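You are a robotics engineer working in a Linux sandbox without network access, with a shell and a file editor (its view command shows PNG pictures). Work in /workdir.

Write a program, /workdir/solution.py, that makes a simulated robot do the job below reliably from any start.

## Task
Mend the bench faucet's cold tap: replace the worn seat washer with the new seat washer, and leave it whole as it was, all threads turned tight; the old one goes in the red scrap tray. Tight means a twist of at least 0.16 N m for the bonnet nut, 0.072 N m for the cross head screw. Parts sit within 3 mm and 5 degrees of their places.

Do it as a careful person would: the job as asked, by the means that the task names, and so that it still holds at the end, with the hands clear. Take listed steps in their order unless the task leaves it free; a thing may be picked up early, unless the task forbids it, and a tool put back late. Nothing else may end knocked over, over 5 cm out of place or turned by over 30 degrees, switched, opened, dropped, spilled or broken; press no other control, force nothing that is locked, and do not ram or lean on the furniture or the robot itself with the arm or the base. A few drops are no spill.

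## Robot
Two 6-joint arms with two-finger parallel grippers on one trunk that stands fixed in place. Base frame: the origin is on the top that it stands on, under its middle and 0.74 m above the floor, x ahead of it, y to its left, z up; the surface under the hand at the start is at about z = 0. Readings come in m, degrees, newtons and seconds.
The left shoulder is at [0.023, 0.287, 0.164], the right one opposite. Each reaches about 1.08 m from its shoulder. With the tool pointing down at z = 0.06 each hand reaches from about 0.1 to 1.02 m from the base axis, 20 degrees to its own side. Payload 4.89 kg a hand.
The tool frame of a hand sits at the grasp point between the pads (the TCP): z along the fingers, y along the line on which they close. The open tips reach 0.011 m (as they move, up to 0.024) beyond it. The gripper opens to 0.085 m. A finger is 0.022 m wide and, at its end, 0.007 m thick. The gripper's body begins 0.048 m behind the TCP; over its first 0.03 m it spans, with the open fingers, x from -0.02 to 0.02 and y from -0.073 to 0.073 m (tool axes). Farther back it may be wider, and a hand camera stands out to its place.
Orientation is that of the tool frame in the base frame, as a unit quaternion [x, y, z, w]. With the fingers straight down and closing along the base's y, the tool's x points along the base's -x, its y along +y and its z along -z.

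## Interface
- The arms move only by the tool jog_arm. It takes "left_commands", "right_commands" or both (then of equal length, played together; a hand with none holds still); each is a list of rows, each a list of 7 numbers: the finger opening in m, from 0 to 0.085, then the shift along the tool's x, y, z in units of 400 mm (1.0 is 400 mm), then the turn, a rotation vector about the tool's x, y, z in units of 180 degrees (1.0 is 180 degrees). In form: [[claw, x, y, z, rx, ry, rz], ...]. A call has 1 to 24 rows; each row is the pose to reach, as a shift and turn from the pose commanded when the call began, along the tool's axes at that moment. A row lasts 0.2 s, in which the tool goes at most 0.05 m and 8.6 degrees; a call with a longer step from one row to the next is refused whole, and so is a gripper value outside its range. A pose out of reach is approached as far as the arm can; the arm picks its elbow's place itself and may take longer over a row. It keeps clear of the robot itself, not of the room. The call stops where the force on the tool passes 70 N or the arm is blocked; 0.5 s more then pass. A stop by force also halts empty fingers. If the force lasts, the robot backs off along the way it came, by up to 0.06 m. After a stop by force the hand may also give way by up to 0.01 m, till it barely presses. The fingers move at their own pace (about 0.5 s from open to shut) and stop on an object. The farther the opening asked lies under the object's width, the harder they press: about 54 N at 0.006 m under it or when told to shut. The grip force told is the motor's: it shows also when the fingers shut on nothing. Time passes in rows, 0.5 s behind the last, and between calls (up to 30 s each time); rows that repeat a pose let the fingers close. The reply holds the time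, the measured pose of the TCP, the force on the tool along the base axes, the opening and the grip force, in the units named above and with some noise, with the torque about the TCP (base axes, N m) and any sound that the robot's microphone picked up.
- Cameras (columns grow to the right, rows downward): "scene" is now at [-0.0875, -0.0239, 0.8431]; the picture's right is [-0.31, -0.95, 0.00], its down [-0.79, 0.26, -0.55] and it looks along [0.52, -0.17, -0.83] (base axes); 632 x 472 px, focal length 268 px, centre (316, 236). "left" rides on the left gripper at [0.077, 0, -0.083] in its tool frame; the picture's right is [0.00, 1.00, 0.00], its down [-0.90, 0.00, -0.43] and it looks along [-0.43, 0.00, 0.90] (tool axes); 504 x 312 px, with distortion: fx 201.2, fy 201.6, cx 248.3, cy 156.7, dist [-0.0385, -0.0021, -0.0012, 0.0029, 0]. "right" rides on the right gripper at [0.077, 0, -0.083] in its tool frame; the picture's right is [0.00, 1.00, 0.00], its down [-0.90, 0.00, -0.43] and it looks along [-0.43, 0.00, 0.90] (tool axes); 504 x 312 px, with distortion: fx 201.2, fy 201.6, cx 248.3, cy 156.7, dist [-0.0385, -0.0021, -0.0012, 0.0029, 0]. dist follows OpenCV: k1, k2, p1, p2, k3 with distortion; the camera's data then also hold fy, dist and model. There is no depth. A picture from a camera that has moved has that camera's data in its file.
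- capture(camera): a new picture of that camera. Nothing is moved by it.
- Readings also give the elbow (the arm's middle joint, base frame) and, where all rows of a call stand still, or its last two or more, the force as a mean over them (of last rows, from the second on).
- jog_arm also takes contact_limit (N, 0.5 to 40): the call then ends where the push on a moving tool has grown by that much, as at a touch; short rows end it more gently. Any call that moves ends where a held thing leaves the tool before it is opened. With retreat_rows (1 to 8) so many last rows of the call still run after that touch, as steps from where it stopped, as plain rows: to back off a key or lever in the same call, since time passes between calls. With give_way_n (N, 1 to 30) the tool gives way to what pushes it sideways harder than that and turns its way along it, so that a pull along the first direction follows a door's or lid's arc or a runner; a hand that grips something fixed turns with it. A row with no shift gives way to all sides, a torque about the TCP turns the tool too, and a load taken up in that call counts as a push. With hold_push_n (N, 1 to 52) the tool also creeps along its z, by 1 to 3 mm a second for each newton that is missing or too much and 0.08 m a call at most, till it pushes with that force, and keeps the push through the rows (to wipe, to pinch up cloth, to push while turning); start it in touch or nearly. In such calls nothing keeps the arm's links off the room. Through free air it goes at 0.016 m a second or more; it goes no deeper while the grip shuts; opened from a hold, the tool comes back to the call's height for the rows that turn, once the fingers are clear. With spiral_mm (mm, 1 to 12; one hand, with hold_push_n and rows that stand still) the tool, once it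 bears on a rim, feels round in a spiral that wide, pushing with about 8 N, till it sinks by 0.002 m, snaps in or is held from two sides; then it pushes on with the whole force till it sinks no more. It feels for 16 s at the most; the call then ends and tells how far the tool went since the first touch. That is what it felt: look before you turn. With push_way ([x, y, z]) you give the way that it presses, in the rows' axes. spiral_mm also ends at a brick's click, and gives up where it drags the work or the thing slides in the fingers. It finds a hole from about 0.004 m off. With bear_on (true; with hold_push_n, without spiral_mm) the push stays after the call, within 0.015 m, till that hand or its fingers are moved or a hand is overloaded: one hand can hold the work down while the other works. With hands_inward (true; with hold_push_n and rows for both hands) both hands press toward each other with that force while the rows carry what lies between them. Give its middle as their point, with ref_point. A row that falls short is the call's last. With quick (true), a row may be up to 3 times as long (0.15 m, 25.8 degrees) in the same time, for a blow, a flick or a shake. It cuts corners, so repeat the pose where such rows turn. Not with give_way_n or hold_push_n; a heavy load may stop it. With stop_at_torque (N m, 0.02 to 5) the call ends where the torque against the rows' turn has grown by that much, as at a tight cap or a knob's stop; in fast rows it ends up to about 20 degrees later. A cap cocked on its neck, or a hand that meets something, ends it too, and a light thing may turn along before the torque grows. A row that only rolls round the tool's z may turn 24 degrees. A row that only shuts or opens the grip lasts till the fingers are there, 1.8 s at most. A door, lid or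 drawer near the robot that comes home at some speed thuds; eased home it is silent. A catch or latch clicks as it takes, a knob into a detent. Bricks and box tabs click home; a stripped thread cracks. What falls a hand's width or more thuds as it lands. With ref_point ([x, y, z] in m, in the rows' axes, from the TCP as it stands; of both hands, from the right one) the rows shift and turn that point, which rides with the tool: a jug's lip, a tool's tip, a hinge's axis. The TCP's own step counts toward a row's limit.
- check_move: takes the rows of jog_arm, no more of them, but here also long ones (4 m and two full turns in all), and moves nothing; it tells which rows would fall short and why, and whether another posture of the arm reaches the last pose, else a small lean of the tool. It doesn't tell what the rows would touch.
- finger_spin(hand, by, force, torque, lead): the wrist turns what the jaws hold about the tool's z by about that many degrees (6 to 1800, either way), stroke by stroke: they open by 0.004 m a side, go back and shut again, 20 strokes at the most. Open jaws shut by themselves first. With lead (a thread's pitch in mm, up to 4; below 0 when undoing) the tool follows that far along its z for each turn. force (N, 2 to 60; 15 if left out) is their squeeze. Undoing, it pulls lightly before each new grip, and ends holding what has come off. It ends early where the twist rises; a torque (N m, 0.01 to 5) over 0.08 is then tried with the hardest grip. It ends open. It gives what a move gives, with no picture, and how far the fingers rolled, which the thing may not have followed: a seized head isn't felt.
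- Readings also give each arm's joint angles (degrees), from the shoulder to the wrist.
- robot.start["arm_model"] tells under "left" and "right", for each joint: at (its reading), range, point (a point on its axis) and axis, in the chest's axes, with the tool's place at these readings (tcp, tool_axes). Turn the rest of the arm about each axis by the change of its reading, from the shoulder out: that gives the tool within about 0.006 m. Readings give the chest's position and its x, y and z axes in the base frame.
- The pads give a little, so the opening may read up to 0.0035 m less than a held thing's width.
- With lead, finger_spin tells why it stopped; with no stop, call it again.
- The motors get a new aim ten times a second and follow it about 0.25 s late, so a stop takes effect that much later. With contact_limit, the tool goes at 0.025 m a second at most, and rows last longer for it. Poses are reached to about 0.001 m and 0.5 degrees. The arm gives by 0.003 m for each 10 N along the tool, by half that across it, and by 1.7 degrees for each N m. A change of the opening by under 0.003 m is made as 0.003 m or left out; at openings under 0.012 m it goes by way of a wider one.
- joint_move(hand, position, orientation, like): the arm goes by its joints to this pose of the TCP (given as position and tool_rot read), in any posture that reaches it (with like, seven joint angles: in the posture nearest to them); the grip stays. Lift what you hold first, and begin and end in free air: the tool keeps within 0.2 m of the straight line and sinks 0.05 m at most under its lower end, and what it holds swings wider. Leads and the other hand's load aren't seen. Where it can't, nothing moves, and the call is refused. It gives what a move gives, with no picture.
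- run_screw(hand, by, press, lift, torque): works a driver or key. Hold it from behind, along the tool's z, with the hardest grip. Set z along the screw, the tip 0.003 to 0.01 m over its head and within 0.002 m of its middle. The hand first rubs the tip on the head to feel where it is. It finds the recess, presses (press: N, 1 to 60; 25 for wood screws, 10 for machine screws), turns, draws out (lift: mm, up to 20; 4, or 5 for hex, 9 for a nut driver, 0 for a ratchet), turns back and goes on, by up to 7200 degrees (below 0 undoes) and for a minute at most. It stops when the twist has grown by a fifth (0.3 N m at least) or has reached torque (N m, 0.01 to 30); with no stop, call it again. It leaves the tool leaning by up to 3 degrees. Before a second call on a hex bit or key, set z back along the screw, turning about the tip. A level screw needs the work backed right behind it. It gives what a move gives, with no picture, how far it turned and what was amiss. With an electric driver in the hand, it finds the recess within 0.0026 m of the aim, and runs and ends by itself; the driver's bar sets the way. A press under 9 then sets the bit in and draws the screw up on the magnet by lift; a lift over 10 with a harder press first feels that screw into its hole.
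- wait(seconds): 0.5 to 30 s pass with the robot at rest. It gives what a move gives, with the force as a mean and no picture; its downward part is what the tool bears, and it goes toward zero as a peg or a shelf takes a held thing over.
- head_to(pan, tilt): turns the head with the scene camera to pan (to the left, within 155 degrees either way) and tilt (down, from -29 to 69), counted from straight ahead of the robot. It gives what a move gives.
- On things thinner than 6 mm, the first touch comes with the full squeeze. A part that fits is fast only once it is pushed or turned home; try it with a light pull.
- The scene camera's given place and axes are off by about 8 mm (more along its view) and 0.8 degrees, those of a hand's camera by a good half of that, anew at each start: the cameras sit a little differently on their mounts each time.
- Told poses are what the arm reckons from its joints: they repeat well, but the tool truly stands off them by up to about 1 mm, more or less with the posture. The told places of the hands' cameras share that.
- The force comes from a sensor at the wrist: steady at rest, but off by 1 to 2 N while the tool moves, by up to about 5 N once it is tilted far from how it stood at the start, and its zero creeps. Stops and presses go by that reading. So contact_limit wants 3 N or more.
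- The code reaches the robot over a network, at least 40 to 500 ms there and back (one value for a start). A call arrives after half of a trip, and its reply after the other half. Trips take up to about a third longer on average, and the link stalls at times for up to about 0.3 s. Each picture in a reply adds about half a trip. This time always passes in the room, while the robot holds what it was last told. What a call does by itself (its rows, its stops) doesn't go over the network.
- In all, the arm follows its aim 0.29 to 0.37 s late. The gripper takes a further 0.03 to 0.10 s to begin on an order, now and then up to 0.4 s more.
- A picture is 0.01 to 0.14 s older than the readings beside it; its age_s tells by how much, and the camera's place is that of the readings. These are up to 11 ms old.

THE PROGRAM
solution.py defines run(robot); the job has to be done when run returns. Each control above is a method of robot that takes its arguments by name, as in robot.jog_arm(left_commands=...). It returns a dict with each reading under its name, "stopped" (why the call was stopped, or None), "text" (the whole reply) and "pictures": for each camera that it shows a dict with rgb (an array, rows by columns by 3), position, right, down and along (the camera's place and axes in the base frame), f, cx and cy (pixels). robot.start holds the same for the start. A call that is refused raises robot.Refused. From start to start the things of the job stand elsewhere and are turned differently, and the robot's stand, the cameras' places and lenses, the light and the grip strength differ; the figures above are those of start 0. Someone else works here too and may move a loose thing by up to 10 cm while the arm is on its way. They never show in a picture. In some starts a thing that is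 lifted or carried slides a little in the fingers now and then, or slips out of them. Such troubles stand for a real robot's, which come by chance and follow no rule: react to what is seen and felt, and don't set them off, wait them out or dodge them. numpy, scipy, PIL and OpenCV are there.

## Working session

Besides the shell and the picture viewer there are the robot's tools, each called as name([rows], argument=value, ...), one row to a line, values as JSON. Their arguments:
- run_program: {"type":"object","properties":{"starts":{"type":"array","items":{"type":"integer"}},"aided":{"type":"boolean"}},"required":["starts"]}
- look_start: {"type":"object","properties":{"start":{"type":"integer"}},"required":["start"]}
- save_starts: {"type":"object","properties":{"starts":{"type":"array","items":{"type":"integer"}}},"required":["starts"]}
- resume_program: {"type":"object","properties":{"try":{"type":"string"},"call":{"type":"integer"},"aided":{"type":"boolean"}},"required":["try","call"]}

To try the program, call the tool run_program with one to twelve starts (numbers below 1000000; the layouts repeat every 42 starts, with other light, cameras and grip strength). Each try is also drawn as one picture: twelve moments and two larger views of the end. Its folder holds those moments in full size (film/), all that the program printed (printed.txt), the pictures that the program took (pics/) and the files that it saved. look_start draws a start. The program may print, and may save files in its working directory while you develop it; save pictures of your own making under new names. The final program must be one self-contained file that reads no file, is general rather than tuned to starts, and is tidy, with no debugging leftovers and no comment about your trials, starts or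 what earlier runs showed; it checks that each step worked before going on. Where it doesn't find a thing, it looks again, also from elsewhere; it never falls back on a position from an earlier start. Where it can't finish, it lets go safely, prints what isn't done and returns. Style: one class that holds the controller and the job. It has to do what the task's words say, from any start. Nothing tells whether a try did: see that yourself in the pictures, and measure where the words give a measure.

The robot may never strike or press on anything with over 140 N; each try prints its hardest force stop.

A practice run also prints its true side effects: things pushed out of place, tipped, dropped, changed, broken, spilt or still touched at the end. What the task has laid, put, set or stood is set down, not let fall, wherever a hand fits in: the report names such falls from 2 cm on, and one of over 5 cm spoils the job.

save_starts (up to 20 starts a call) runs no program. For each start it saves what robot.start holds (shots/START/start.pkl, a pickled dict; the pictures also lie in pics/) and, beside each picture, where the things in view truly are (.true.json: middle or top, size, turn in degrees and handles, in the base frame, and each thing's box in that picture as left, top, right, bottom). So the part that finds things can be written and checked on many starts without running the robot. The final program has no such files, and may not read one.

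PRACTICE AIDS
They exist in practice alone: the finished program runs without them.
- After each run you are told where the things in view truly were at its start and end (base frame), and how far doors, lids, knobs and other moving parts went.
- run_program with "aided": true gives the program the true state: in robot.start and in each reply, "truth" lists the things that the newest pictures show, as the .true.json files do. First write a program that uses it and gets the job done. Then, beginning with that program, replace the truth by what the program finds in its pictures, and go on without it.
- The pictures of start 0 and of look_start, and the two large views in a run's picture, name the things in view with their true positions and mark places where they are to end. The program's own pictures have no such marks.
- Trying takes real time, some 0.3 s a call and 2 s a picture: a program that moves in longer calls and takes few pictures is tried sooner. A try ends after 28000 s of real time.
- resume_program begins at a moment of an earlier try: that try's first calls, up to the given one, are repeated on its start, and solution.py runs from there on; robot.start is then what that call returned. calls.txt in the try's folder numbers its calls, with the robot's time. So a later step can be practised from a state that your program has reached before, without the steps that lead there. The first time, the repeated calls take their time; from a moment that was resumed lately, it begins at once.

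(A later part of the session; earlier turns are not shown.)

```bash
cd /workdir && sed -n 1300,1740p core.py
```

```text
                self.travel(pose_at(seen.foot + 0.02 * unit(yaw), 0.06, yaw))
                seen = self.find_screw(self.snap(), seen.foot) or seen
            if abs((seen.angle - yaw + 180) % 360 - 180) < 6:
                self.shut_at(SCREW, self.pinch(seen.foot, [yaw], 0, SCREW_HEAD[0])[0], 0.03)
                if self.held:
                    del self.loose[SCREW]
                    return self.rise(0.03)
        raise RuntimeError("the screw can't be taken by its head")

    def screw_seat(self):
        """The roomiest pose that has the held screw upright in the handle, the fingers' edge on the handle's top."""
        poses = np.array([(0, 0, 0, yaw, SCREW_LEAN) for yaw in self.yaws_at(self.tap, 0, 10)])
        poses[:, :3] = self.tap + (HANDLE_TOP + 0.0045) * UP - frame(poses) @ SCREW_HEAD
        for pose in poses[np.argsort(-self.clearance_above(self.hand, poses))]:
            if self.route(pose):
                return pose
        raise RuntimeError("the hand has no room to set the screw in")

    # -------------------------------------------------------------- the driver

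    def locate_driver(self, yaw):
        """Two sightings a quarter turn apart: the driver stands where their upright planes cross."""
        self.open_wide()
        for _ in range(4):
            yaws = self.yaws_at(self.driver, yaw + 90, 180, near=yaw)[:1] + [yaw]
            planes = []
            for look in yaws:
                self.travel(pose_at(self.driver, 0.22, look))
                picture = self.snap()
                middle = self.find_driver(picture, self.driver, 0.15, 0.0005)
                if middle is not None:
                    normal = np.cross(middle - self.camera(picture)[0], UP)[:2]
                    planes.append((normal, normal @ middle[:2], middle))
            if len(planes) < 2:
                self.driver = self.search(self.find_driver, "screwdriver")
            elif max(distance(plane[2], self.driver) for plane in planes) > 0.025:
                self.driver = planes[1][2]
            else:
                self.driver = np.r_[np.linalg.solve([p[0] for p in planes], [p[1] for p in planes]), 0]
                return
        raise RuntimeError("the screwdriver can't be located")

    def take_driver(self):
        """Draws the driver from its stand by two flats of its handle, and notes where its tip is."""
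        for _ in range(4):
            yaw = self.yaws_at(self.driver, self.driver_yaw, 60)[0]
            self.locate_driver(yaw)
            self.open_for(DRIVER)
            self.settle(pose_at(self.driver, 0.19, yaw))
            if self.feel(pose_at(self.driver, DRIVER.foot + DRIVER.hang, yaw), force=5) and self.find_flats(DRIVER):
                break
            self.open_for(DRIVER)
            self.rise(0.08)
        else:
            raise RuntimeError("the screwdriver can't be gripped")
        gripped = self.measured_pose()
        self.driver_yaw, self.grip_ends = gripped[3], self.find_grip_ends()
        self.feel(shifted(gripped, up=0.05), force=10)
        self.move(shifted(gripped, up=0.11))
        hole = self.find_stand_hole(gripped)
        if hole is not None:
            self.driver = hole
        self.tip = np.array([(self.driver - gripped[:3]) @ frame(gripped)[:, 0], 0, DRIVER.hang])
        self.watch_driver()

    def watch_driver(self):
        """Follows the tip as the driver slides or tilts in the fingers. True if it has."""
        ends = self.find_grip_ends()
        if abs(ends - self.grip_ends).max() < 0.0006:
            return False
        self.tip += (ends - self.grip_ends) @ TIP_BY_ENDS
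        self.grip_ends = ends
        return True

    def tip_over(self, place, height, yaw, lean=0.0):
        """The pose that has the driver's tip at this place and height."""
        return np.r_[np.r_[place[:2], height] - frame((0, 0, 0, yaw, lean)) @ self.tip, yaw, lean]

    def return_driver(self):
        """Slides the driver back into its stand, upright and turned as it was."""
        for radius in (0.0025, 0.005):
            self.travel(self.tip_over(self.driver, STAND_TOP + 0.07, self.driver_yaw))
            hole = self.find_stand_hole(self.driver)
            if hole is not None:
                self.driver = hole
            for shift in [np.zeros(3), *(radius * unit(self.driver_yaw + np.array([0, 180, 60, 240, 120, 300])))]:
                self.watch_driver()
                lean = -np.degrees(self.tip[0] / self.tip[2]) * (abs(self.tip[0]) > 0.004)
                pose = self.tip_over(self.driver + shift, DRIVER.foot, self.driver_yaw, lean)
                if self.touch_down(pose, STAND_TOP + 0.014 - DRIVER.foot) < 0.02:
                    return self.leave_driver()
                self.rise(0.008)
        raise RuntimeError("the screwdriver doesn't go into its stand")

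    def leave_driver(self):
        """Lets go of the driver. As it may cling to a pad, the fingers slide along it until it is seen to stay."""
        self.open_for(DRIVER)
        released = self.pose
        for slide in (0.006, 0.008, 0.01):
            self.feel(shifted(released, up=-slide))
            self.move(shifted(released, up=0.015), step=0.015)
            if (self.find_grip_ends() - self.grip_ends).max() > 0.007:
                return self.rise(0.055)
        raise RuntimeError("the screwdriver clings to a finger")

    def gauge_tip(self, yaw):
        """Touches the handle's rim to learn how far the tip stands out; a touch beside the rim doesn't count."""
        for _ in range(4):
            longer = self.touch_down(self.tip_over(self.tap + 0.013 * unit(yaw + 90), HANDLE_TOP, yaw), 0.016, 0.003)
            self.rise(0.018)
            if not self.watch_driver():
                self.tip[2] += longer * (longer > -0.0025)
                return

    def screw_stroke(self, start, turn, twist):
        """Sets the tip on the screw at a yaw and turns it, up to this twist. True if it ends in the recess."""
        self.settle(self.tip_over(self.tap, self.screw_level + 0.012, start))
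        self.follow(shifted(self.pose, up=-0.0145), step=0.004)
        if self.height() - self.tip[2] > self.screw_level + 0.004:
            return False
        rise = SCREW_PITCH * turn / 360
        whole = self.roll(turn, up=rise, pivot=self.tip, stop_at_torque=twist)
        tip = self.reading("position") + self.measured_axes() @ self.tip
        if not -0.002 < tip[2] - self.screw_level - rise < 0.0015 or (turn > 0 and not whole):
            return False
        self.tip[:2] += 0.7 * ((self.tap - tip) * [1, 1, 0] @ self.measured_axes())[:2]
        self.screw_level = min(tip[2], self.screw_level + max(0, rise) + 0.0004, SCREW_LOOSE)
        return True

    def lift_tip(self):
        self.follow(shifted(self.pose, up=self.height() + 0.012 - self.pose[2]), step=0.005)

    def screw_strokes(self, sense, twist):
        """Turns the screw stroke after stroke, feeling round for the recess. Tells of each whether it was in."""
        start = self.heading(self.hand, self.tap) - sense * (WRIST_RANGE - 10)
        self.travel(self.tip_over(self.tap, FAUCET_TOP + 0.03, start))
        hits = misses = 0
        for stroke in range(40):
            if self.watch_driver() or stroke == 0:
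                self.gauge_tip(start)
                misses = 0
            if hits == 16 or misses == len(TIP_TRIALS) or abs(self.tip[0]) > 0.01:
                return
            trial = 0.0015 * np.array(TIP_TRIALS[misses])
            self.tip[:2] += trial
            engaged = self.screw_stroke(start, 270 * sense, twist)
            yield engaged
            self.lift_tip()
            self.roll(start - self.pose[3], pivot=self.tip)
            self.tip[:2] -= trial * (not engaged)
            hits, misses = hits + engaged, 0 if engaged else misses + 1

    def twist(self):
        """Torque about the vertical; positive where the hand turns clockwise against something."""
        return self.reading("torque")[2]

    def wring(self, target, zero, step, pivot=(0, 0, 0)):
        """Turns on clockwise in small steps. True once the twist is reached, False at the wrist's end."""
        while self.twist() - zero < target:
            if self.pose[3] - step < self.heading(self.hand, self.tap) - WRIST_RANGE:
                return False
            self.roll(-step, pivot=pivot)
        return True

    # ----------------------------------------------------------------- the job

    def survey(self):
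        """Looks the bench over with both hands and chooses the arm that has most room for the work."""
        for hand in sorted(SIDE, key=lambda hand: SIDE[hand] * self.reading("position", hand)[1]):
            self.control(hand)
            self.move(np.array(LOOKOUT[hand], float))
        self.control("right")
        pictures = [self.snap()]
        self.hand_over()
        pictures.append(self.snap())
        self.note_taps(*self.search(self.find_caps, "faucet", pictures))
        self.tray = self.search(self.find_tray, "scrap tray", pictures)
        self.driver = self.search(self.find_driver, "screwdriver", pictures)
        self.map_room(pictures)
        self.search_part(NEW_WASHER, pictures[::-1])
        view = self.plan_view(pictures[1], self.driver, BOARD_TOP, 0.3, 0.003)
        boards = [blob for blob in self.blobs(view, view["wood"], 0.15) if distance(blob.centre, self.driver) < 0.12]
        self.driver_yaw = boards[0].angle + 90 if boards else 0.0
        self.worker = max(SIDE, key=self.merit)
        self.free = [spot for spot in self.mat if distance(spot, self.tap) < 0.55 and self.room_at(spot).min() > MARGIN]

    def merit(self, hand):
        """How much room this arm has between the tap and the driver, and at the tray."""
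        places = np.linspace(self.tap[:2], self.driver[:2], 6)
        poses = [pose_at(place, z, self.heading(hand, place)) for place in places for z in (0.2, 0.29)]
        at_tray = self.tray_pose(hand)
        return min(0.07, self.clearance(hand, poses).min()) - (0.035 if at_tray is None else at_tray[4] / 1500)

    def lay_ready(self, part):
        self.take_loose(part)
        self.note_parked(part, self.measured_pose())
        self.open_for(part)
        self.rise(0.05)

    def find_axis(self):
        """Grips the handle from two sides, which centres the hand on it."""
        self.use(self.worker)
        square = self.yaws_at(self.tap, self.tap_yaw, 180)[0]
        for turn in (30, -30):
            self.grip_at_tap(HANDLE, square + turn)
            self.note_axis()
            self.open_for(HANDLE)
            self.rise(0.06)

    def take_off(self, part):
        self.grip_at_tap(part, self.yaws_at(self.tap, self.tap_yaw, 180)[0])
        if not self.pull_free():
            raise RuntimeError(f"the {part.name} doesn't come off")
        self.park()

    def undo_screw(self):
        """Turns the screw out until it is off its thread."""
        self.take_driver()
        levels, hits = [], 0
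        for engaged in self.screw_strokes(1, 0.35):
            levels, hits = levels + [self.screw_level], hits + engaged
            steady = len(levels) > 2 and levels[-1] < levels[-3] + 0.0006
            if levels[-1] > SCREW_LOOSE - 0.0017 and (steady or hits >= SCREW_STROKES):
                break
        self.lift_tip()
        self.return_driver()

    def take_off_handle(self):
        """Undoes the screw, which stays in the handle, and lifts both off."""
        for _ in range(4):
            self.undo_screw()
            self.grip_at_tap(HANDLE, self.yaws_at(self.tap, self.tap_yaw, 180)[0])
            if self.pull_free():
                self.screw_level = SCREW_LOOSE
                return self.park()
            self.open_for(HANDLE)
        raise RuntimeError("the handle doesn't come off")

    def regrip_nut(self, yaw):
        height = self.height()
        self.open_for(NUT)
        self.turn_to(yaw)
        self.settle(pose_at(self.tap, height, yaw))
        if not self.close_on(NUT):
            raise RuntimeError("the bonnet nut is not on the tap")
        self.note_axis()

    def take_off_nut(self):
        start = min(self.yaws_at(self.tap, self.tap_yaw + 90, 60))
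        self.grip_at_tap(NUT, start)
        for _ in range(10):
            self.roll(240, up=NUT_PITCH * 240 / 360 + 0.0005)
            self.note_axis()
            if self.height() > NUT.foot + NUT.hang + 0.003 and self.pull_free():
                return self.park()
            self.regrip_nut(start)
        raise RuntimeError("the bonnet nut doesn't come off")

    def take_off_worn_washer(self):
        if self.tray_pose(self.worker) is None:
            self.use(OTHER[self.worker])
        self.grip_at_tap(WORN_WASHER, self.yaws_at(self.tap, self.tap_yaw, 180)[0])
        if not self.pull_free():
            raise RuntimeError("the worn washer doesn't come out")

    def scrap_worn_washer(self):
        """Sets the worn washer down in the tray, once a close look has shown that this still stands there."""
        if not self.held:
            self.pick_up(WORN_WASHER)
        steady = False
        for _ in range(5):
            pose = self.tray_pose(self.hand)
            if pose is None:
                break
            if steady:
                self.loose[WORN_WASHER] = Place(self.set_down(pose)[:3] * [1, 1, 0])
                return
            self.travel(shifted(pose, up=0.18))
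            before = self.tray.centre
            self.tray = self.find_tray(self.snap()) or self.search(self.find_tray, "scrap tray")
            steady = distance(before, self.tray.centre) < 0.02
        raise RuntimeError("the scrap tray is out of reach")

    def tray_pose(self, hand):
        """The most upright pose that has a held washer on the tray's floor, well inside its rim."""
        inside = [self.tray.centre + along * unit(self.tray.angle) + across * unit(self.tray.angle + 90)
                  for along in (0, 0.02, -0.02, 0.035, -0.035) for across in (0, 0.018, -0.018)]
        for lean in (0, 12, 24):
            for place in inside:
                height = 0.008 + FINGER_HALF_WIDTH * np.sin(np.radians(lean))
                poses = np.array([shifted(pose_at(place, height, yaw, lean), back=FINGER_REACH)
                                  for yaw in self.heading(hand, place) + np.arange(-140, 141, 20)])
                clearance = self.clearance_above(hand, poses)
                if clearance.max() > MARGIN:
                    return poses[np.argmax(np.minimum(clearance, 0.05) - abs(np.arange(15) - 7) * 1e-4)]
        return None

    def refit(self, part):
        self.use(self.worker)
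        self.pick_up(part)
        yaw = self.fitted_yaw.get(part, self.yaws_at(self.tap, self.tap_yaw, 180)[0])
        for _ in range(3):
            self.put_on_tap(part, yaw)
            if self.press_home(part):
                return
            self.grip_at_tap(part, yaw)
            if not self.pull_free():
                break
            self.take_afresh(part)
        raise RuntimeError(f"the {part.name} doesn't go home")

    def refit_nut(self):
        self.pick_up(NUT)
        start = self.heading(self.hand, self.tap) + WRIST_RANGE - 10
        self.put_on_tap(NUT, start)
        for _ in range(12):
            zero = self.twist()
            self.follow(shifted(self.pose, up=-0.0012), step=0.002)
            if not self.roll(-240, up=-NUT_PITCH * 240 / 360, stop_at_torque=0.2) or self.twist() - zero > 0.12:
                if self.wring(NUT_TWIST, zero, 1):
                    break
            self.note_axis()
            self.relax()
            self.regrip_nut(self.yaws_at(self.tap, self.pose[3], 60, near=start)[0])
        else:
            raise RuntimeError("the bonnet nut doesn't get tight")
        self.relax()
        if not self.press_home(NUT):
            raise RuntimeError("the bonnet nut has jammed before it was down")

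    def replace_screw(self):
        """Finds the screw that has fallen out of the handle and sets it back in."""
        self.search_fallen(SCREW)
        self.take_screw()
        if self.lower_onto_tap(SCREW, self.screw_seat()):
            self.open_for(SCREW)
            self.rise(0.03)
        else:
            self.park()

    def right_screw(self):
        """Stands the handle on the mat, where the fingertips can nudge the leaning screw back into its hole."""
        self.take_off(HANDLE)
        place = self.parked[HANDLE]
        for turn in (0, 90, 0):
            yaw = self.yaws_at(place, place[3] + turn, 180, near=self.pose[3])[0]
            self.turn_to(yaw)
            self.settle(pose_at(place, HANDLE.length + 0.002 + FINGER_REACH, yaw))
            self.set_fingers(SCREW.width + 0.003)
            self.open_for(SCREW, 0.025)

    def refit_handle(self):
        """Fits the handle and feels whether the screw stands upright in it."""
        for _ in range(7):
            if HANDLE in self.loose:
                self.refit(HANDLE)
            self.hover_over_tap(self.yaws_at(self.tap, self.tap_yaw, 180)[0])
            standing = self.press_on(SCREW)
            if standing > 0.0008:
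                self.right_screw()
            elif standing < -0.0028:
                self.replace_screw()
            else:
                return
        raise RuntimeError("the screw doesn't go into the handle")

    def drive_screw(self):
        """Turns the screw in. True once it is down and tight."""
        zero = self.twist()
        for engaged in self.screw_strokes(-1, 0.1):
            stiff = self.readings["stopped"] or self.twist() - zero > 0.06
            if engaged and stiff and self.screw_level < SCREW_TIGHT + 0.0015:
                self.bear(9)
                if self.wring(SCREW_TWIST, zero, 12, pivot=self.tip):
                    self.relax()
                    return True
        return False

    def tighten_screw(self):
        for _ in range(3):
            self.take_driver()
            tight = self.drive_screw()
            self.lift_tip()
            self.return_driver()
            if tight:
                return
        raise RuntimeError("the screw doesn't get tight")

    def clear_hand(self):
        self.open_wide()
        self.travel(np.array(LOOKOUT[self.hand], float))

    def let_go_safely(self):
        """Puts whatever is still held away, or else straight down, and lifts the hand clear."""
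        with suppress(RuntimeError, self.robot.Refused):
            if self.held is DRIVER:
                self.return_driver()
            elif self.held and self.pull_free():
                self.park()
        with suppress(RuntimeError, self.robot.Refused):
            if self.held:
                self.feel(shifted(self.pose, up=-self.pose[2]))
        with suppress(RuntimeError, self.robot.Refused):
            self.held = None
            self.set_fingers(min(OPEN, self.reading("finger_gap") + 0.012))
            self.feel(shifted(self.pose, back=max(0.0, 0.21 - self.pose[2])), force=10)

    def do_step(self):
        """Does the next step. If a part slips out on the way, getting it back becomes the next one."""
        _, step, arguments = self.todo[0]
        try:
            getattr(self, step)(*arguments)
            self.todo.pop(0)
        except Dropped as drop:
            if drop.part is DRIVER or len(self.dropped) > 5:
                raise
            print(f"Looking for the {drop.part.name}, which has slipped out of the fingers.")
            self.dropped.append(drop.part)
            if step.startswith("take_off") or step in ("lay_ready", "retrieve") and drop.part in arguments:
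                self.todo.pop(0)
            if drop.part is not SCREW:
                self.todo.insert(0, (f"pick up the {drop.part.name}, which has slipped out", "retrieve", (drop.part,)))

    def work(self):
        try:
            while self.todo:
                self.do_step()
            print("The cold tap has its new washer and is whole again.")
        except (RuntimeError, self.robot.Refused) as trouble:
            print(f"Stopped: {trouble}. Not done: {'; '.join(step[0] for step in self.todo)}.")
            self.let_go_safely()


def run(robot):
    FaucetMender(robot).work()
```

```bash
cd /workdir && cp core.py old/core_094.py && ls runs | tail -8 && grep -n -i "left the tool" -r runs/094_start153/*.txt | head -5 | cut -c1-400; tail -25 runs/094_start153/x_log.txt | cut -c1-260; cat dev.py; cat hook_screw.py; cat v/load.py; cat edit.py
```

```text
089_start152
090_start152
091_start152
093_start152
094_start137
094_start150
094_start152
094_start153
runs/094_start153/printed.txt:5:   !! 740 stopped in row 3 (right hand): the held thing left the tool; the commanded pose is now the measured one
runs/094_start153/printed.txt:6:Stopped: the right arm was stopped: stopped in row 3 (right hand): the held thing left the tool; the commanded pose is now the measured one. Not done: drill.
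runs/094_start153/x_log.txt:734:   !! 740 stopped in row 3 (right hand): the held thing left the tool; the commanded pose is now the measured one
719 check: short reaches<route<plan_grip<grip_loose<drill | right hand would fall short: row 15, 16, 17, 18 (row 15: the arm would meet the robot's body; short by 0.019 m and 0.0 degrees; another posture of the arm reaches the last pose)
720 check: short reaches<route<plan_grip<grip_loose<drill | right hand would fall short: row 12, 13, 14, 15 (row 12: the arm would meet the robot's body; short by 0.019 m and 0.0 degrees; another posture of the arm reaches the last pose)
721 check: short reaches<route<plan_grip<grip_loose<drill | right hand would fall short: row 18, 19, 20, 21 (row 18: the arm would meet the robot's body; short by 0.019 m and 0.0 degrees; another posture of the arm reaches the last pose)
722 check: short reaches<route<plan_grip<grip_loose<drill | right hand would fall short: row 18, 19, 20, 21 (row 18: the arm would meet the robot's body; short by 0.019 m and 0.0 degrees; another posture of the arm reaches the last pose)
723 check: short reaches<route<plan_grip<grip_loose<drill | right hand would fall short: row 15, 16, 17, 18 (row 15: the arm would meet the robot's body; short by 0.019 m and 0.0 degrees; another posture of the arm reaches the last pose)
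724 check: short reaches<route<plan_grip<grip_loose<drill | right hand would fall short: row 15, 16, 17, 18 (row 15: the arm would meet the robot's body; short by 0.019 m and 0.0 degrees; another posture of the arm reaches the last pose)
727 1167.5 r   250.9  -407.2  104.7   39.9  44.9 F  -1.5   0.3  -1.6 Tz  0.15 g 85.3  0N move<travel<look_from<grip_loose<drill  
728 1169.3 r   250.2  -406.4  209.5   39.9  44.9 F  -1.5   0.6  -2.1 Tz  0.17 g 85.3  0N move<travel<look_from<grip_loose<drill  
729 1171.1 r   229.3  -457.1  209.2   19.9  45.3 F  -1.6   1.6  -1.3 Tz  0.26 g 85.3  0N move<travel<look_from<grip_loose<drill  
730 1173.2 r   229.6  -457.4   69.0   19.9  44.9 F  -1.8   1.3  -0.3 Tz  0.23 g 85.3  0N move<travel<look_from<grip_loose<drill  
731 capture snap<look_closely<grip_loose<drill
   ~find_screw screw [ 0.1802 -0.4754  0.    ] angle 55 n=0 err 5.2 true [0.183, -0.471, 0.004] tilt 77 yaw 148.0
733 1176.3 r   229.6  -457.4   69.0   20.0  44.9 F  -1.6   1.2  -0.2 Tz  0.21 g 30.5  0N set_fingers<open_for<shut_at<shut<grip_loose<drill  
734 1177.9 r   226.7  -459.0   65.6   19.9  44.9 F  -1.5   1.3  -0.6 Tz  0.22 g 30.5  0N feel<shut_at<shut<grip_loose<drill  
735 1179.3 r   226.8  -459.0   65.6   20.0  44.9 F  -1.5   1.2  -0.8 Tz  0.22 g 30.5  0N move<settle<shut_at<shut<grip_loose<drill  
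736 1180.8 r   226.8  -459.0   65.6   20.0  44.9 F  -1.7   1.3  -0.8 Tz  0.23 g 30.5  0N move<settle<shut_at<shut<grip_loose<drill  
737 1182.2 r   226.8  -459.0   65.6   20.0  44.9 F  -1.6   1.2  -0.8 Tz  0.21 g 30.5  0N move<settle<shut_at<shut<grip_loose<drill  
738 1183.6 r   225.9  -458.4   65.7   20.0  44.9 F  -1.5   0.6  -0.4 Tz  0.15 g 30.5  0N move<settle<shut_at<shut<grip_loose<drill  
739 1187.5 r   189.7  -471.7   27.2   19.9  44.9 F  -1.5   1.2  -0.5 Tz  0.19 g 30.5  0N feel<shut_at<shut<grip_loose<drill  
740 1189.5 r   192.3  -472.3   29.9   20.0  45.1 F  -1.6   1.0   1.3 Tz  0.18 g  5.9  0N set_fingers<close_on<shut_at<shut<grip_loose<drill  STOP
   !! 740 stopped in row 3 (right hand): the held thing left the tool; the commanded pose is now the measured one
741 1191.5 r   192.4  -472.2   29.9   20.0  45.1 F  -1.9   0.9  -0.6 Tz  0.20 g 18.1  0N set_fingers<let_go_safely  
742 1195.7 r   233.5  -457.2   73.4   20.0  45.1 F  -2.1   1.2  -1.7 Tz  0.20 g 18.1  0N feel<let_go_safely  
743 1199.9 r   275.4  -441.8  117.9   20.0  45.1 F  -2.4   1.2  -1.3 Tz  0.22 g 18.1  0N feel<let_go_safely  
744 1203.9 r   311.3  -428.3  156.4   20.0  45.1 F  -2.1   1.1  -1.5 Tz  0.21 g 18.1  0N feel<let_go_safely  


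# ======================================================================= dev harness
import pickle, os, traceback, time as _time
RESUME = @RESUME@


class Spy:
    """Logs every call and what the truth shows."""
    def __init__(s, robot):
        s.robot, s.start, s.Refused = robot, robot.start, robot.Refused
        s.n, s.job, s.true, s.inhand = 0, None, {}, None
        s.log = open("x_log.txt", "w")
        s.watch(robot.start)
    def say(s, *a):
        print(*a); print(*a, file=s.log, flush=True)
    def watch(s, reply):
        j = s.job
        for o in reply.get("truth") or []:
            if "centre" not in o: continue
            c = np.array(o["centre"]); old = s.true.get(o["name"]); s.true[o["name"]] = o
            if j is None or f"{j.hand}_position" not in reply and old is None: continue
            r = reply if f"{j.hand}_position" in reply else j.readings
            R = Rotation.from_quat(r[f"{j.hand}_tool_rot"]).as_matrix()
            rel = R.T @ (c - r[f"{j.hand}_position"])
            near = np.hypot(*rel[:2]) < 0.016 and 0 < rel[2] < 0.115
            if old is not None and not near and (np.linalg.norm(c - old["centre"]) > (0.0015 if o["name"] == "bench faucet" else 0.0035) or abs(o.get("tilt", 0) - old.get("tilt", 0)) > 10):
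                if o["name"] in ("bench faucet", "faucet parts board", "red scrap tray", "red shop towel", "faucet leaflet") or np.linalg.norm(c - old["centre"]) > 0.008:
                    print("   ~moved", s.n, o["name"], old["centre"], "->", o["centre"], "yaw", old.get("yaw"), o.get("yaw"), "tilt", o.get("tilt"), file=s.log, flush=True)
            if near and j.held and j.held.name.split()[-1] in o["name"].split() and (j.held.name[:3] in o["name"] or "washer" not in o["name"]):
                now = (o["name"], rel, o.get("tilt"))
                if s.inhand is None or s.inhand[0] != now[0] or np.linalg.norm(s.inhand[1] - rel) > 0.0019 or abs(s.inhand[2] - now[2]) > 2:
                    print("   ~held", s.n, o["name"], (rel * 1000).round(1), "tilt", o.get("tilt"), "(SLID)" if s.inhand and s.inhand[0] == now[0] else "", file=s.log, flush=True)
                    s.inhand = now
        if j is not None and not j.held: s.inhand = None
    def __getattr__(s, name):
        f = getattr(s.robot, name)
        def call(**k):
            reply = f(**k); s.n += 1
            j = s.job; h = j.hand
            who = "<".join(x.name for x in traceback.extract_stack()[:-1][::-1] if x.name not in ("jog", "follow", "work", "do_step", "g", "pull", "slip_jog", "run", "<module>") and not x.name.startswith(("_run", "run_", "<")))
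            if name == "check_move":
                if "short" in reply["text"]: print("%3d check: short %s | %s" % (s.n, who[:60], " ".join(l for l in reply["text"].split("\n") if "short" in l)[:260]), file=s.log, flush=True)
                return reply
            if f"{h}_position" in reply:
                old = j.readings; j.readings = reply; p = j.measured_pose(); j.readings = old
                print("%3d %6.1f %s %7.1f %7.1f %6.1f %6.1f %5.1f F %5.1f %5.1f %5.1f Tz %5.2f g %4.1f %2.0fN %s %s %s" % (s.n, reply["time_s"], h[0], *(p[:3] * 1000), *p[3:], *reply[h + "_force"], reply[h + "_torque"][2], reply[h + "_finger_gap"] * 1000, reply[h + "_gripper_force"], who[:60], reply.get("heard") or "", "STOP" if reply["stopped"] else ""), file=s.log, flush=True)
                st = reply["stopped"] or ""
                if st and "changed by as much" not in st and "torque" not in st: s.say("   !!", s.n, st[:200])
                if "out of reach" in reply["text"]: s.say("   !!", s.n, [l for l in reply["text"].split("\n") if "out of reach" in l][0][:200])
            else:
                print("%3d %s %s" % (s.n, name, who[:60]), file=s.log, flush=True)
            s.watch(reply)
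            return reply
        return call


def run(robot):
    np.set_printoptions(suppress=True, precision=4, linewidth=150)
    spy = Spy(robot)
    job = FaucetMender(spy)
    if RESUME:
        saved = pickle.load(open(RESUME, "rb")); spy.n = saved.pop("n"); spy.true = saved.pop("true")
        parts = {p.name: p for p in globals().values() if isinstance(p, Part)}
        saved["loose"] = {n: Place(v[0]) for n, v in saved["loose"].items()}
        saved["dropped"] = [parts[n] for n in saved.get("dropped", [])]
        for k in ("parked", "fitted_yaw", "loose"): saved[k] = {parts[n]: v for n, v in saved[k].items()}
        for k in ("tray",): saved[k] = saved[k] and Blob(*saved[k])
        saved["held"] = parts.get(saved["held"]); saved["todo"] = job.todo[-saved["todo"]:]
        for ps in saved.get("first_pictures", {}).values():
            for p in ps: p["layers"] = p["layers"].astype(np.float32); p["loose"] = {parts[n]: Place(v) for n, v in p["loose"].items()}
        job.__dict__.update(saved); job.resync()
        if job.mat is None:
            grid = plane((0.42, 0.05), 0, (0.35, 0.9), 0.01).reshape(-1, 3); job.mat = grid[cKDTree(job.off_mat).query(grid)[0] > 0.035][::2]
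    spy.job = job

    class Todo(list):
        def pop(t, i):
            done = list.pop(t, i)
            T = lambda n: np.array(spy.true[n]["centre"]) if n in spy.true else np.full(3, np.nan)
            note = ""
            if done[1] in ("survey", "find_axis", "take_off_nut", "refit_nut"):
                note = "worker %s tap-true %s" % (job.worker, ((job.tap - T("fluted cold handle" if done[1] in ("survey", "find_axis") else "cold stem cartridge"))[:2] * 1000).round(1))
            if done[1] in ("take_off_handle", "tighten_screw"): note = "tip %s" % (job.tip * 1000).round(1)
            print("== call %d t %.0f done: %s %s" % (spy.n, job.readings["time_s"], done[0], note), file=spy.log, flush=True)
            d = {k: v for k, v in job.__dict__.items() if k not in ("robot", "readings", "lookout_shifts") and not callable(v)}
            for k in ("parked", "fitted_yaw"): d[k] = {p.name: v for p, v in d[k].items()}
            d["tray"] = tuple(d["tray"]); d["loose"] = {p.name: tuple(v) for p, v in d["loose"].items()}
            d["dropped"] = [p.name for p in d["dropped"]]
            d["first_pictures"] = d["first_pictures"] and {h: [{k: v.astype(np.float16) if k == "layers" else {a.name: b.foot for a, b in v.items()} if k == "loose" else v for k, v in p.items() if k != "rgb"} for p in ps] for h, ps in d["first_pictures"].items()}
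            d.update(held=job.held and job.held.name, todo=len(t), n=spy.n, true=spy.true)
            pickle.dump(d, open("x_ck%d.pkl" % spy.n, "wb"))
    job.todo = Todo(job.todo)
    def note(name, show):
        f = getattr(job, name)
        def g(*a, **k):
            r = f(*a, **k); print("   ~" + name, show(r, *a), file=spy.log, flush=True); return r
        setattr(job, name, g)
    def seen(r, part, *a):
        t = [o for n, o in spy.true.items() if part.name.split()[-1] in n.split() and (part.name[:3] in n or "washer" not in n)]
        return "%s %s true %s tilt %s yaw %s" % (part.name, r and "%s angle %.0f n=%d err %.1f" % (r.foot, r.angle or 0, len(r.edge), 1000 * distance(r.foot, t[0]["centre"]) if t else -1), t and t[0]["centre"], t and t[0].get("tilt"), t and t[0].get("yaw"))
    note("find_part", seen); note("find_change", seen); note("find_screw", lambda r, *a: seen(r, SCREW))
    note("watch_driver", lambda r: "%s tip %s" % (r, (job.tip * 1000).round(1))); note("screw_stroke", lambda r, *a: "%s tip %s level %.1f" % (r, (job.tip * 1000).round(1), 1000 * job.screw_level))
    note("press_on", lambda r, part: "%s %.1f" % (part.name, 1000 * r))
    plain_pull = job.pull_free
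    def pull():
        if job.held in (CAP, CARTRIDGE, WORN_WASHER):
            z0, pose, last = job.height(), job.pose.copy(), 0
            for f in range(6, 28, 3):
                job.follow(np.r_[pose[:2], z0 + f * GIVE, pose[3:]], step=0.001)
                now = -job.reading("force")[2]
                if now < 0.4 * f: break
                last = now
            print("   ~pull", job.held.name, "held at %.0f" % last, file=spy.log, flush=True)
        return plain_pull()
    job.pull_free = pull
    @HOOK@
    job.work()
rng = np.random.default_rng(int(1e4 * abs(robot.start["left_position"][0] + robot.start["right_position"][1])))
plain_park = job.park
def park():
    if job.held is not HANDLE or job.dropped: return plain_park()
    spot = next(job.free_spots())
    job.travel(pose_at(spot, 0.2, job.yaws_at(spot, job.pose[3], 15, near=job.pose[3])[0]))
    job.travel(job.pose + [0, 0, 0, 0, 30]) if job.route(job.pose + [0, 0, 0, 0, 30]) else None
    job.open_for(HANDLE); spy.say("   practice drop"); raise Dropped(HANDLE)
job.park = park
def drill():
    job.search_fallen(SCREW)
    plain_spots = job.passing_spots
    for k in range(7):
        n = spy.n; count = [0]
        job.grip_loose(SCREW)
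        job.shift_loose(job.pose[4]); job.grip_loose(SCREW)
        base = job.base[job.hand] * [1, 1, 0]
        spots = [base + rng.uniform(0.1, 0.17) * unit(rng.uniform(-75, 75)) for _ in range(60)]
        job.passing_spots = lambda: (s for s in spots if job.room.query(s)[0] > 0.06 and distance(s, job.driver) > 0.27 and not job.in_tray(s, 0.05))
        job.shift_loose(45)
        job.passing_spots = plain_spots
        job.loose[SCREW] = Place(job.loose[SCREW].foot + 0.005 * unit(rng.uniform(0, 360)), rough=True); job.passed = np.full(3, np.inf)
        at = job.loose[SCREW].foot
        plain_shut = job.shut_at
        def shut(*a): count[0] += 1; return plain_shut(*a)
        job.shut_at = shut; job.grip_loose(SCREW); job.shut_at = plain_shut
        spy.say("   drill", k, at.round(3), "from base %.3f" % distance(at, base), job.hand, "lean %.0f" % job.pose[4], "tries", count[0], "gap", job.reading("finger_gap"))
        job.shift_loose(job.pose[4])
    job.take_screw(); spy.say("   taken by head", job.reading("finger_gap")); plain_park()
job.drill = drill
job.todo[5:] = [("drill", "drill", ())]
del job.todo[1]
import sys, pickle, types; sys.path.insert(0,'.')
import numpy as np, core
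from core import *
np.set_printoptions(suppress=True, precision=3, linewidth=170)
def load(ck, start='shots/0/start.pkl'):
    import glob
    st=pickle.load(open(start if glob.glob(start) else glob.glob('shots/*/start.pkl')[0],'rb'))
    job=FaucetMender(types.SimpleNamespace(start=st))
    saved=pickle.load(open(ck,'rb')); saved.pop('n'); true=saved.pop('true')
    parts={p.name:p for p in vars(core).values() if isinstance(p,Part)}
    saved["loose"]={n:Place(v[0]) for n,v in saved["loose"].items()}
    for k in ("parked","fitted_yaw","loose"): saved[k]={parts[n]:v for n,v in saved[k].items()}
    saved['tray']=Blob(*saved['tray']); saved['held']=None; saved.pop('todo'); saved['dropped']=[]
    job.__dict__.update(saved); job.true=true
    job.reaches=lambda c: True
    return job
import json, cv2
from PIL import Image
def pic(job, path):
    d=json.load(open(path+'.json')); d['rgb']=np.array(Image.open(path+'.png').convert('RGB'))
    d.setdefault('f',d.get('fx'))
    for k in ('position','right','down','along'): d[k]=np.array(d[k])
    hand=path.split('_')[-1]; job.hand=hand
    job.robot.capture=lambda camera:{'pictures':{hand:d}}
    return job.snap()
import re
def swap(name,new,path='core.py'):
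    "replace a method (with its decorator) by new text"
    s=open(path).read()
    m=re.search(r'^(    @staticmethod\n)?    def %s\(.*?(?=^    (?:def |@|# ---)|^def |\Z)'%name,s,re.S|re.M)
    assert m,name
    tail='\n\n' if s[m.end():].startswith('def ') else '\n'
    open(path,'w').write(s[:m.start()]+(new.strip('\n')+'\n'+tail if new.strip() else '')+s[m.end():])
def rep(a,b,path='core.py',n=1):
    s=open(path).read(); assert s.count(a)>=1 and (n==0 or s.count(a)==n),(s.count(a),a)
    open(path,'w').write(s.replace(a,b))
```

```bash
cd /workdir && cat v/cmp_keep.py; cat build.py; ls v | head -100; ls shots | wc -l
```

```text
import sys, glob, re; sys.path.insert(0,'v')
from load import *
from multiprocessing import Pool
best={}
for d in sorted(glob.glob('runs/0*_start*')):
    cks=sorted(glob.glob(d+'/x_ck*.pkl'),key=lambda p:int(re.search(r'ck(\d+)',p)[1]))
    if cks and int(re.search(r'ck(\d+)',cks[0])[1])<40 and int(d[5:8])>=51:
        best[int(d.split('start')[1])%42]=cks[0]
def one(item):
    lay,ck=item; job=load(ck); out=[]
    if job.mat is None:
        grid = plane((0.42, 0.05), 0, (0.35, 0.9), 0.01).reshape(-1, 3); job.mat = grid[cKDTree(job.off_mat).query(grid)[0] > 0.035][::2]
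    job.pose=np.array(LOOKOUT[job.hand],float); w=job.loose[NEW_WASHER].foot.copy()
    spots=[w*[1,1,0]+r*unit(a) for r in (0.05,0.1) for a in range(0,360,20)]
    for keep in (-1,0.025):
        core.KEEP_OUT=keep
        job.worker=max(SIDE,key=job.merit)
        job.free=[s for s in job.mat if distance(s,job.tap)<0.55 and job.room_at(s).min()>MARGIN]
        ok=[]
        for s in spots:
            job.loose[NEW_WASHER]=Place(s); ok.append(bool(job.grip_choices(NEW_WASHER)))
        t=job.tray_pose(job.worker)
        out.append((job.worker,len(job.free),None if t is None else t.round(3).tolist(),np.array(ok)))
    a,b=out
    return "%2d %s/%s free %d/%d tray same %s grips %d/%d lost %s"%(lay,a[0],b[0],a[1],b[1],a[2]==b[2],a[3].sum(),b[3].sum(),[s[:2].round(3).tolist() for s,x,y in zip(spots,a[3],b[3]) if x and not y])
if __name__=='__main__':
    print(len(best))
    with Pool(4) as p:
        for l in p.imap(one,sorted(best.items())): print(l,flush=True)
import sys
core=open('core.py').read()
if len(sys.argv)>1 and sys.argv[1]=='final': open('solution.py','w').write(core)
else:
    res=repr('/workdir/'+sys.argv[1]) if len(sys.argv)>1 and sys.argv[1]!='-' else 'None'
    hook=open(sys.argv[2]).read().strip().replace('\n','\n    ') if len(sys.argv)>2 else 'pass'
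    open('solution.py','w').write(core+open('dev.py').read().replace('@RESUME@',res).replace('@HOOK@',hook))
a.png
a.txt
b.txt
base.png
base.py
bound.pkl
ch.png
ch0.py
ch1.py
ch2.py
ch3.py
chp_052_start0_302.png
chp_052_start0_696.png
chp_052_start1_236.png
chp_052_start1_673.png
chp_052_start2_241.png
chp_052_start2_584.png
chp_052_start3_236.png
chp_052_start3_865.png
chp_052_start4_243.png
chp_052_start5_225.png
chp_052_start5_586.png
chv_64_0_cap.png
chv_64_1_handle.png
chv_64_1_screw.png
chv_64_2_nut.png
chv_64_3_cartridge.png
chv_64_4_washer.png
chv_65_0_cap.png
chv_65_1_handle.png
chv_65_1_screw.png
chv_65_2_nut.png
chv_65_3_cartridge.png
chv_65_4_washer.png
chv_67_0_cap.png
chv_67_1_handle.png
chv_67_1_screw.png
chv_67_2_nut.png
chv_67_3_cartridge.png
chv_67_4_washer.png
chv_68_0_cap.png
chv_68_1_handle.png
chv_68_1_screw.png
chv_68_2_nut.png
chv_68_3_cartridge.png
chv_68_4_washer.png
chv_69_0_cap.png
chv_69_1_handle.png
chv_69_1_screw.png
chv_69_2_nut.png
chv_69_3_cartridge.png
chv_69_4_washer.png
chv_70_0_cap.png
chv_70_1_handle.png
chv_70_1_screw.png
chv_70_2_nut.png
chv_70_3_cartridge.png
chv_70_4_washer.png
chv_71_0_cap.png
chv_71_1_handle.png
chv_71_1_screw.png
chv_71_2_nut.png
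chv_71_3_cartridge.png
chv_71_4_washer.png
chv_72_0_cap.png
chv_72_1_handle.png
chv_72_1_screw.png
chv_72_2_nut.png
chv_72_3_cartridge.png
chv_72_4_washer.png
chv_73_0_cap.png
chv_74_0_cap.png
chv_74_1_handle.png
chv_74_1_screw.png
chv_74_2_nut.png
chv_74_3_cartridge.png
chv_74_4_washer.png
chw_052_start0_302.png
chw_052_start0_696.png
chw_052_start1_236.png
chw_052_start1_673.png
chw_052_start2_241.png
chw_052_start2_584.png
chw_052_start3_236.png
chw_052_start3_865.png
chw_052_start4_243.png
chw_052_start5_225.png
chw_052_start5_586.png
ck120.pkl
ck152.pkl
cmp_keep.py
cmp_tray.py
core_keep.py
deck.png
deck.py
drv.png
drv.py
e1.py
e2.py
e3.py
43
```

```bash
cd /workdir && tail -22 runs/094_start137/x_log.txt | cut -c1-220; ls runs/094_start137 runs/094_start137/film | head -50
```

```text
448  620.1 r   106.5  -246.0   69.2  130.0  45.1 F   1.9  -2.7   2.7 Tz  0.07 g 85.1  0N move<travel<look_from<grip_loose<drill  
449 capture snap<look_closely<grip_loose<drill
   ~find_screw screw [ 0.1429 -0.2905  0.    ] angle -80 n=0 err 227.8 true [0.319, -0.435, 0.004] tilt 77 yaw -148.0
451  622.6 r   106.6  -246.1   69.2  130.0  45.0 F   1.7  -2.7   2.7 Tz  0.09 g 30.4  0N set_fingers<open_for<shut_at<shut<grip_loose<drill  
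452  624.2 r   111.4  -253.6   65.9  130.0  45.0 F   1.3  -2.8   2.6 Tz  0.12 g 30.4  0N feel<shut_at<shut<grip_loose<drill  
453  625.4 r   111.3  -253.6   65.9  130.0  45.0 F   1.5  -2.6   2.8 Tz  0.08 g 30.4  0N move<settle<shut_at<shut<grip_loose<drill  
454  629.1 r   136.5  -283.2   26.4  130.0  45.0 F   1.6  -2.2   2.5 Tz  0.06 g 30.4  0N feel<shut_at<shut<grip_loose<drill  
455  630.8 r   136.5  -283.2   26.4  130.0  45.0 F   1.3  -2.3   2.4 Tz  0.09 g 11.2 44N set_fingers<close_on<shut_at<shut<grip_loose<drill  
   drill 0 [ 0.141 -0.285  0.   ] from base 0.157 right lean 45 tries 1 gap 0.0112
456  632.6 r   131.3  -277.9   40.8  130.0  45.0 F   1.6  -3.1   2.0 Tz  0.11 g 11.2 44N move<shift_loose<drill  
459  634.8 r   132.0  -277.8  210.7  130.0  45.0 F   1.8  -2.6   1.8 Tz  0.06 g 11.2 44N move<travel<set_down<shift_loose<drill  
460  639.4 r   425.1  -560.5  213.0  -13.5  44.9 F  -1.1   1.9  -1.2 Tz  0.08 g 11.2 43N move<travel<set_down<shift_loose<drill  STOP
   !! 460 stopped in row 20 (right hand): the arm was blocked; the commanded pose is now the measured one
461  641.1 r   424.3  -560.6  216.4  -13.5  45.0 F  -0.6   1.7  -1.3 Tz  0.06 g 11.2 44N pull_free<let_go_safely  
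462  642.4 r   425.2  -560.6  211.4  -13.5  44.7 F  -1.0   2.1  -0.8 Tz  0.11 g 11.2 44N feel<pull_free<let_go_safely  STOP
   !! 462 stopped in row 4 (right hand): the arm was blocked; the commanded pose is now the measured one
463  646.7 r   425.5  -560.3  139.2  -13.5  44.5 F  -1.1   2.2  -0.2 Tz  0.12 g 11.2 44N feel<let_go_safely  
464  651.1 r   425.5  -560.6   67.9  -13.5  44.5 F  -1.4   1.8  -0.3 Tz  0.08 g 11.2 43N feel<let_go_safely  
465  654.2 r   426.0  -560.3   26.3  -13.5  44.5 F  -1.2   1.9   0.0 Tz  0.10 g 11.2 44N feel<let_go_safely  STOP
466  656.0 r   426.0  -560.3   26.3  -13.5  44.5 F  -1.1   1.7  -0.4 Tz  0.08 g 23.1  0N set_fingers<let_go_safely  
467  658.0 r   411.9  -558.4   29.4  -13.6  45.3 F  -0.8   2.1  -1.2 Tz  0.11 g 23.1  0N feel<let_go_safely  STOP
   !! 467 stopped in row 4 (right hand): the arm was blocked (hand on something outside); the commanded pose is now the measured one
runs/094_start137:
calls.txt
film
film.png
pics
printed.txt
solution.py
x_ck11.pkl
x_ck190.pkl
x_ck286.pkl
x_ck50.pkl
x_ck69.pkl
x_log.txt

runs/094_start137/film:
00_0s.png
01_23s.png
02_61s.png
03_83s.png
04_111s.png
05_158s.png
06_203s.png
07_287s.png
08_355s.png
09_438s.png
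10_604s.png
11_658s.png
```

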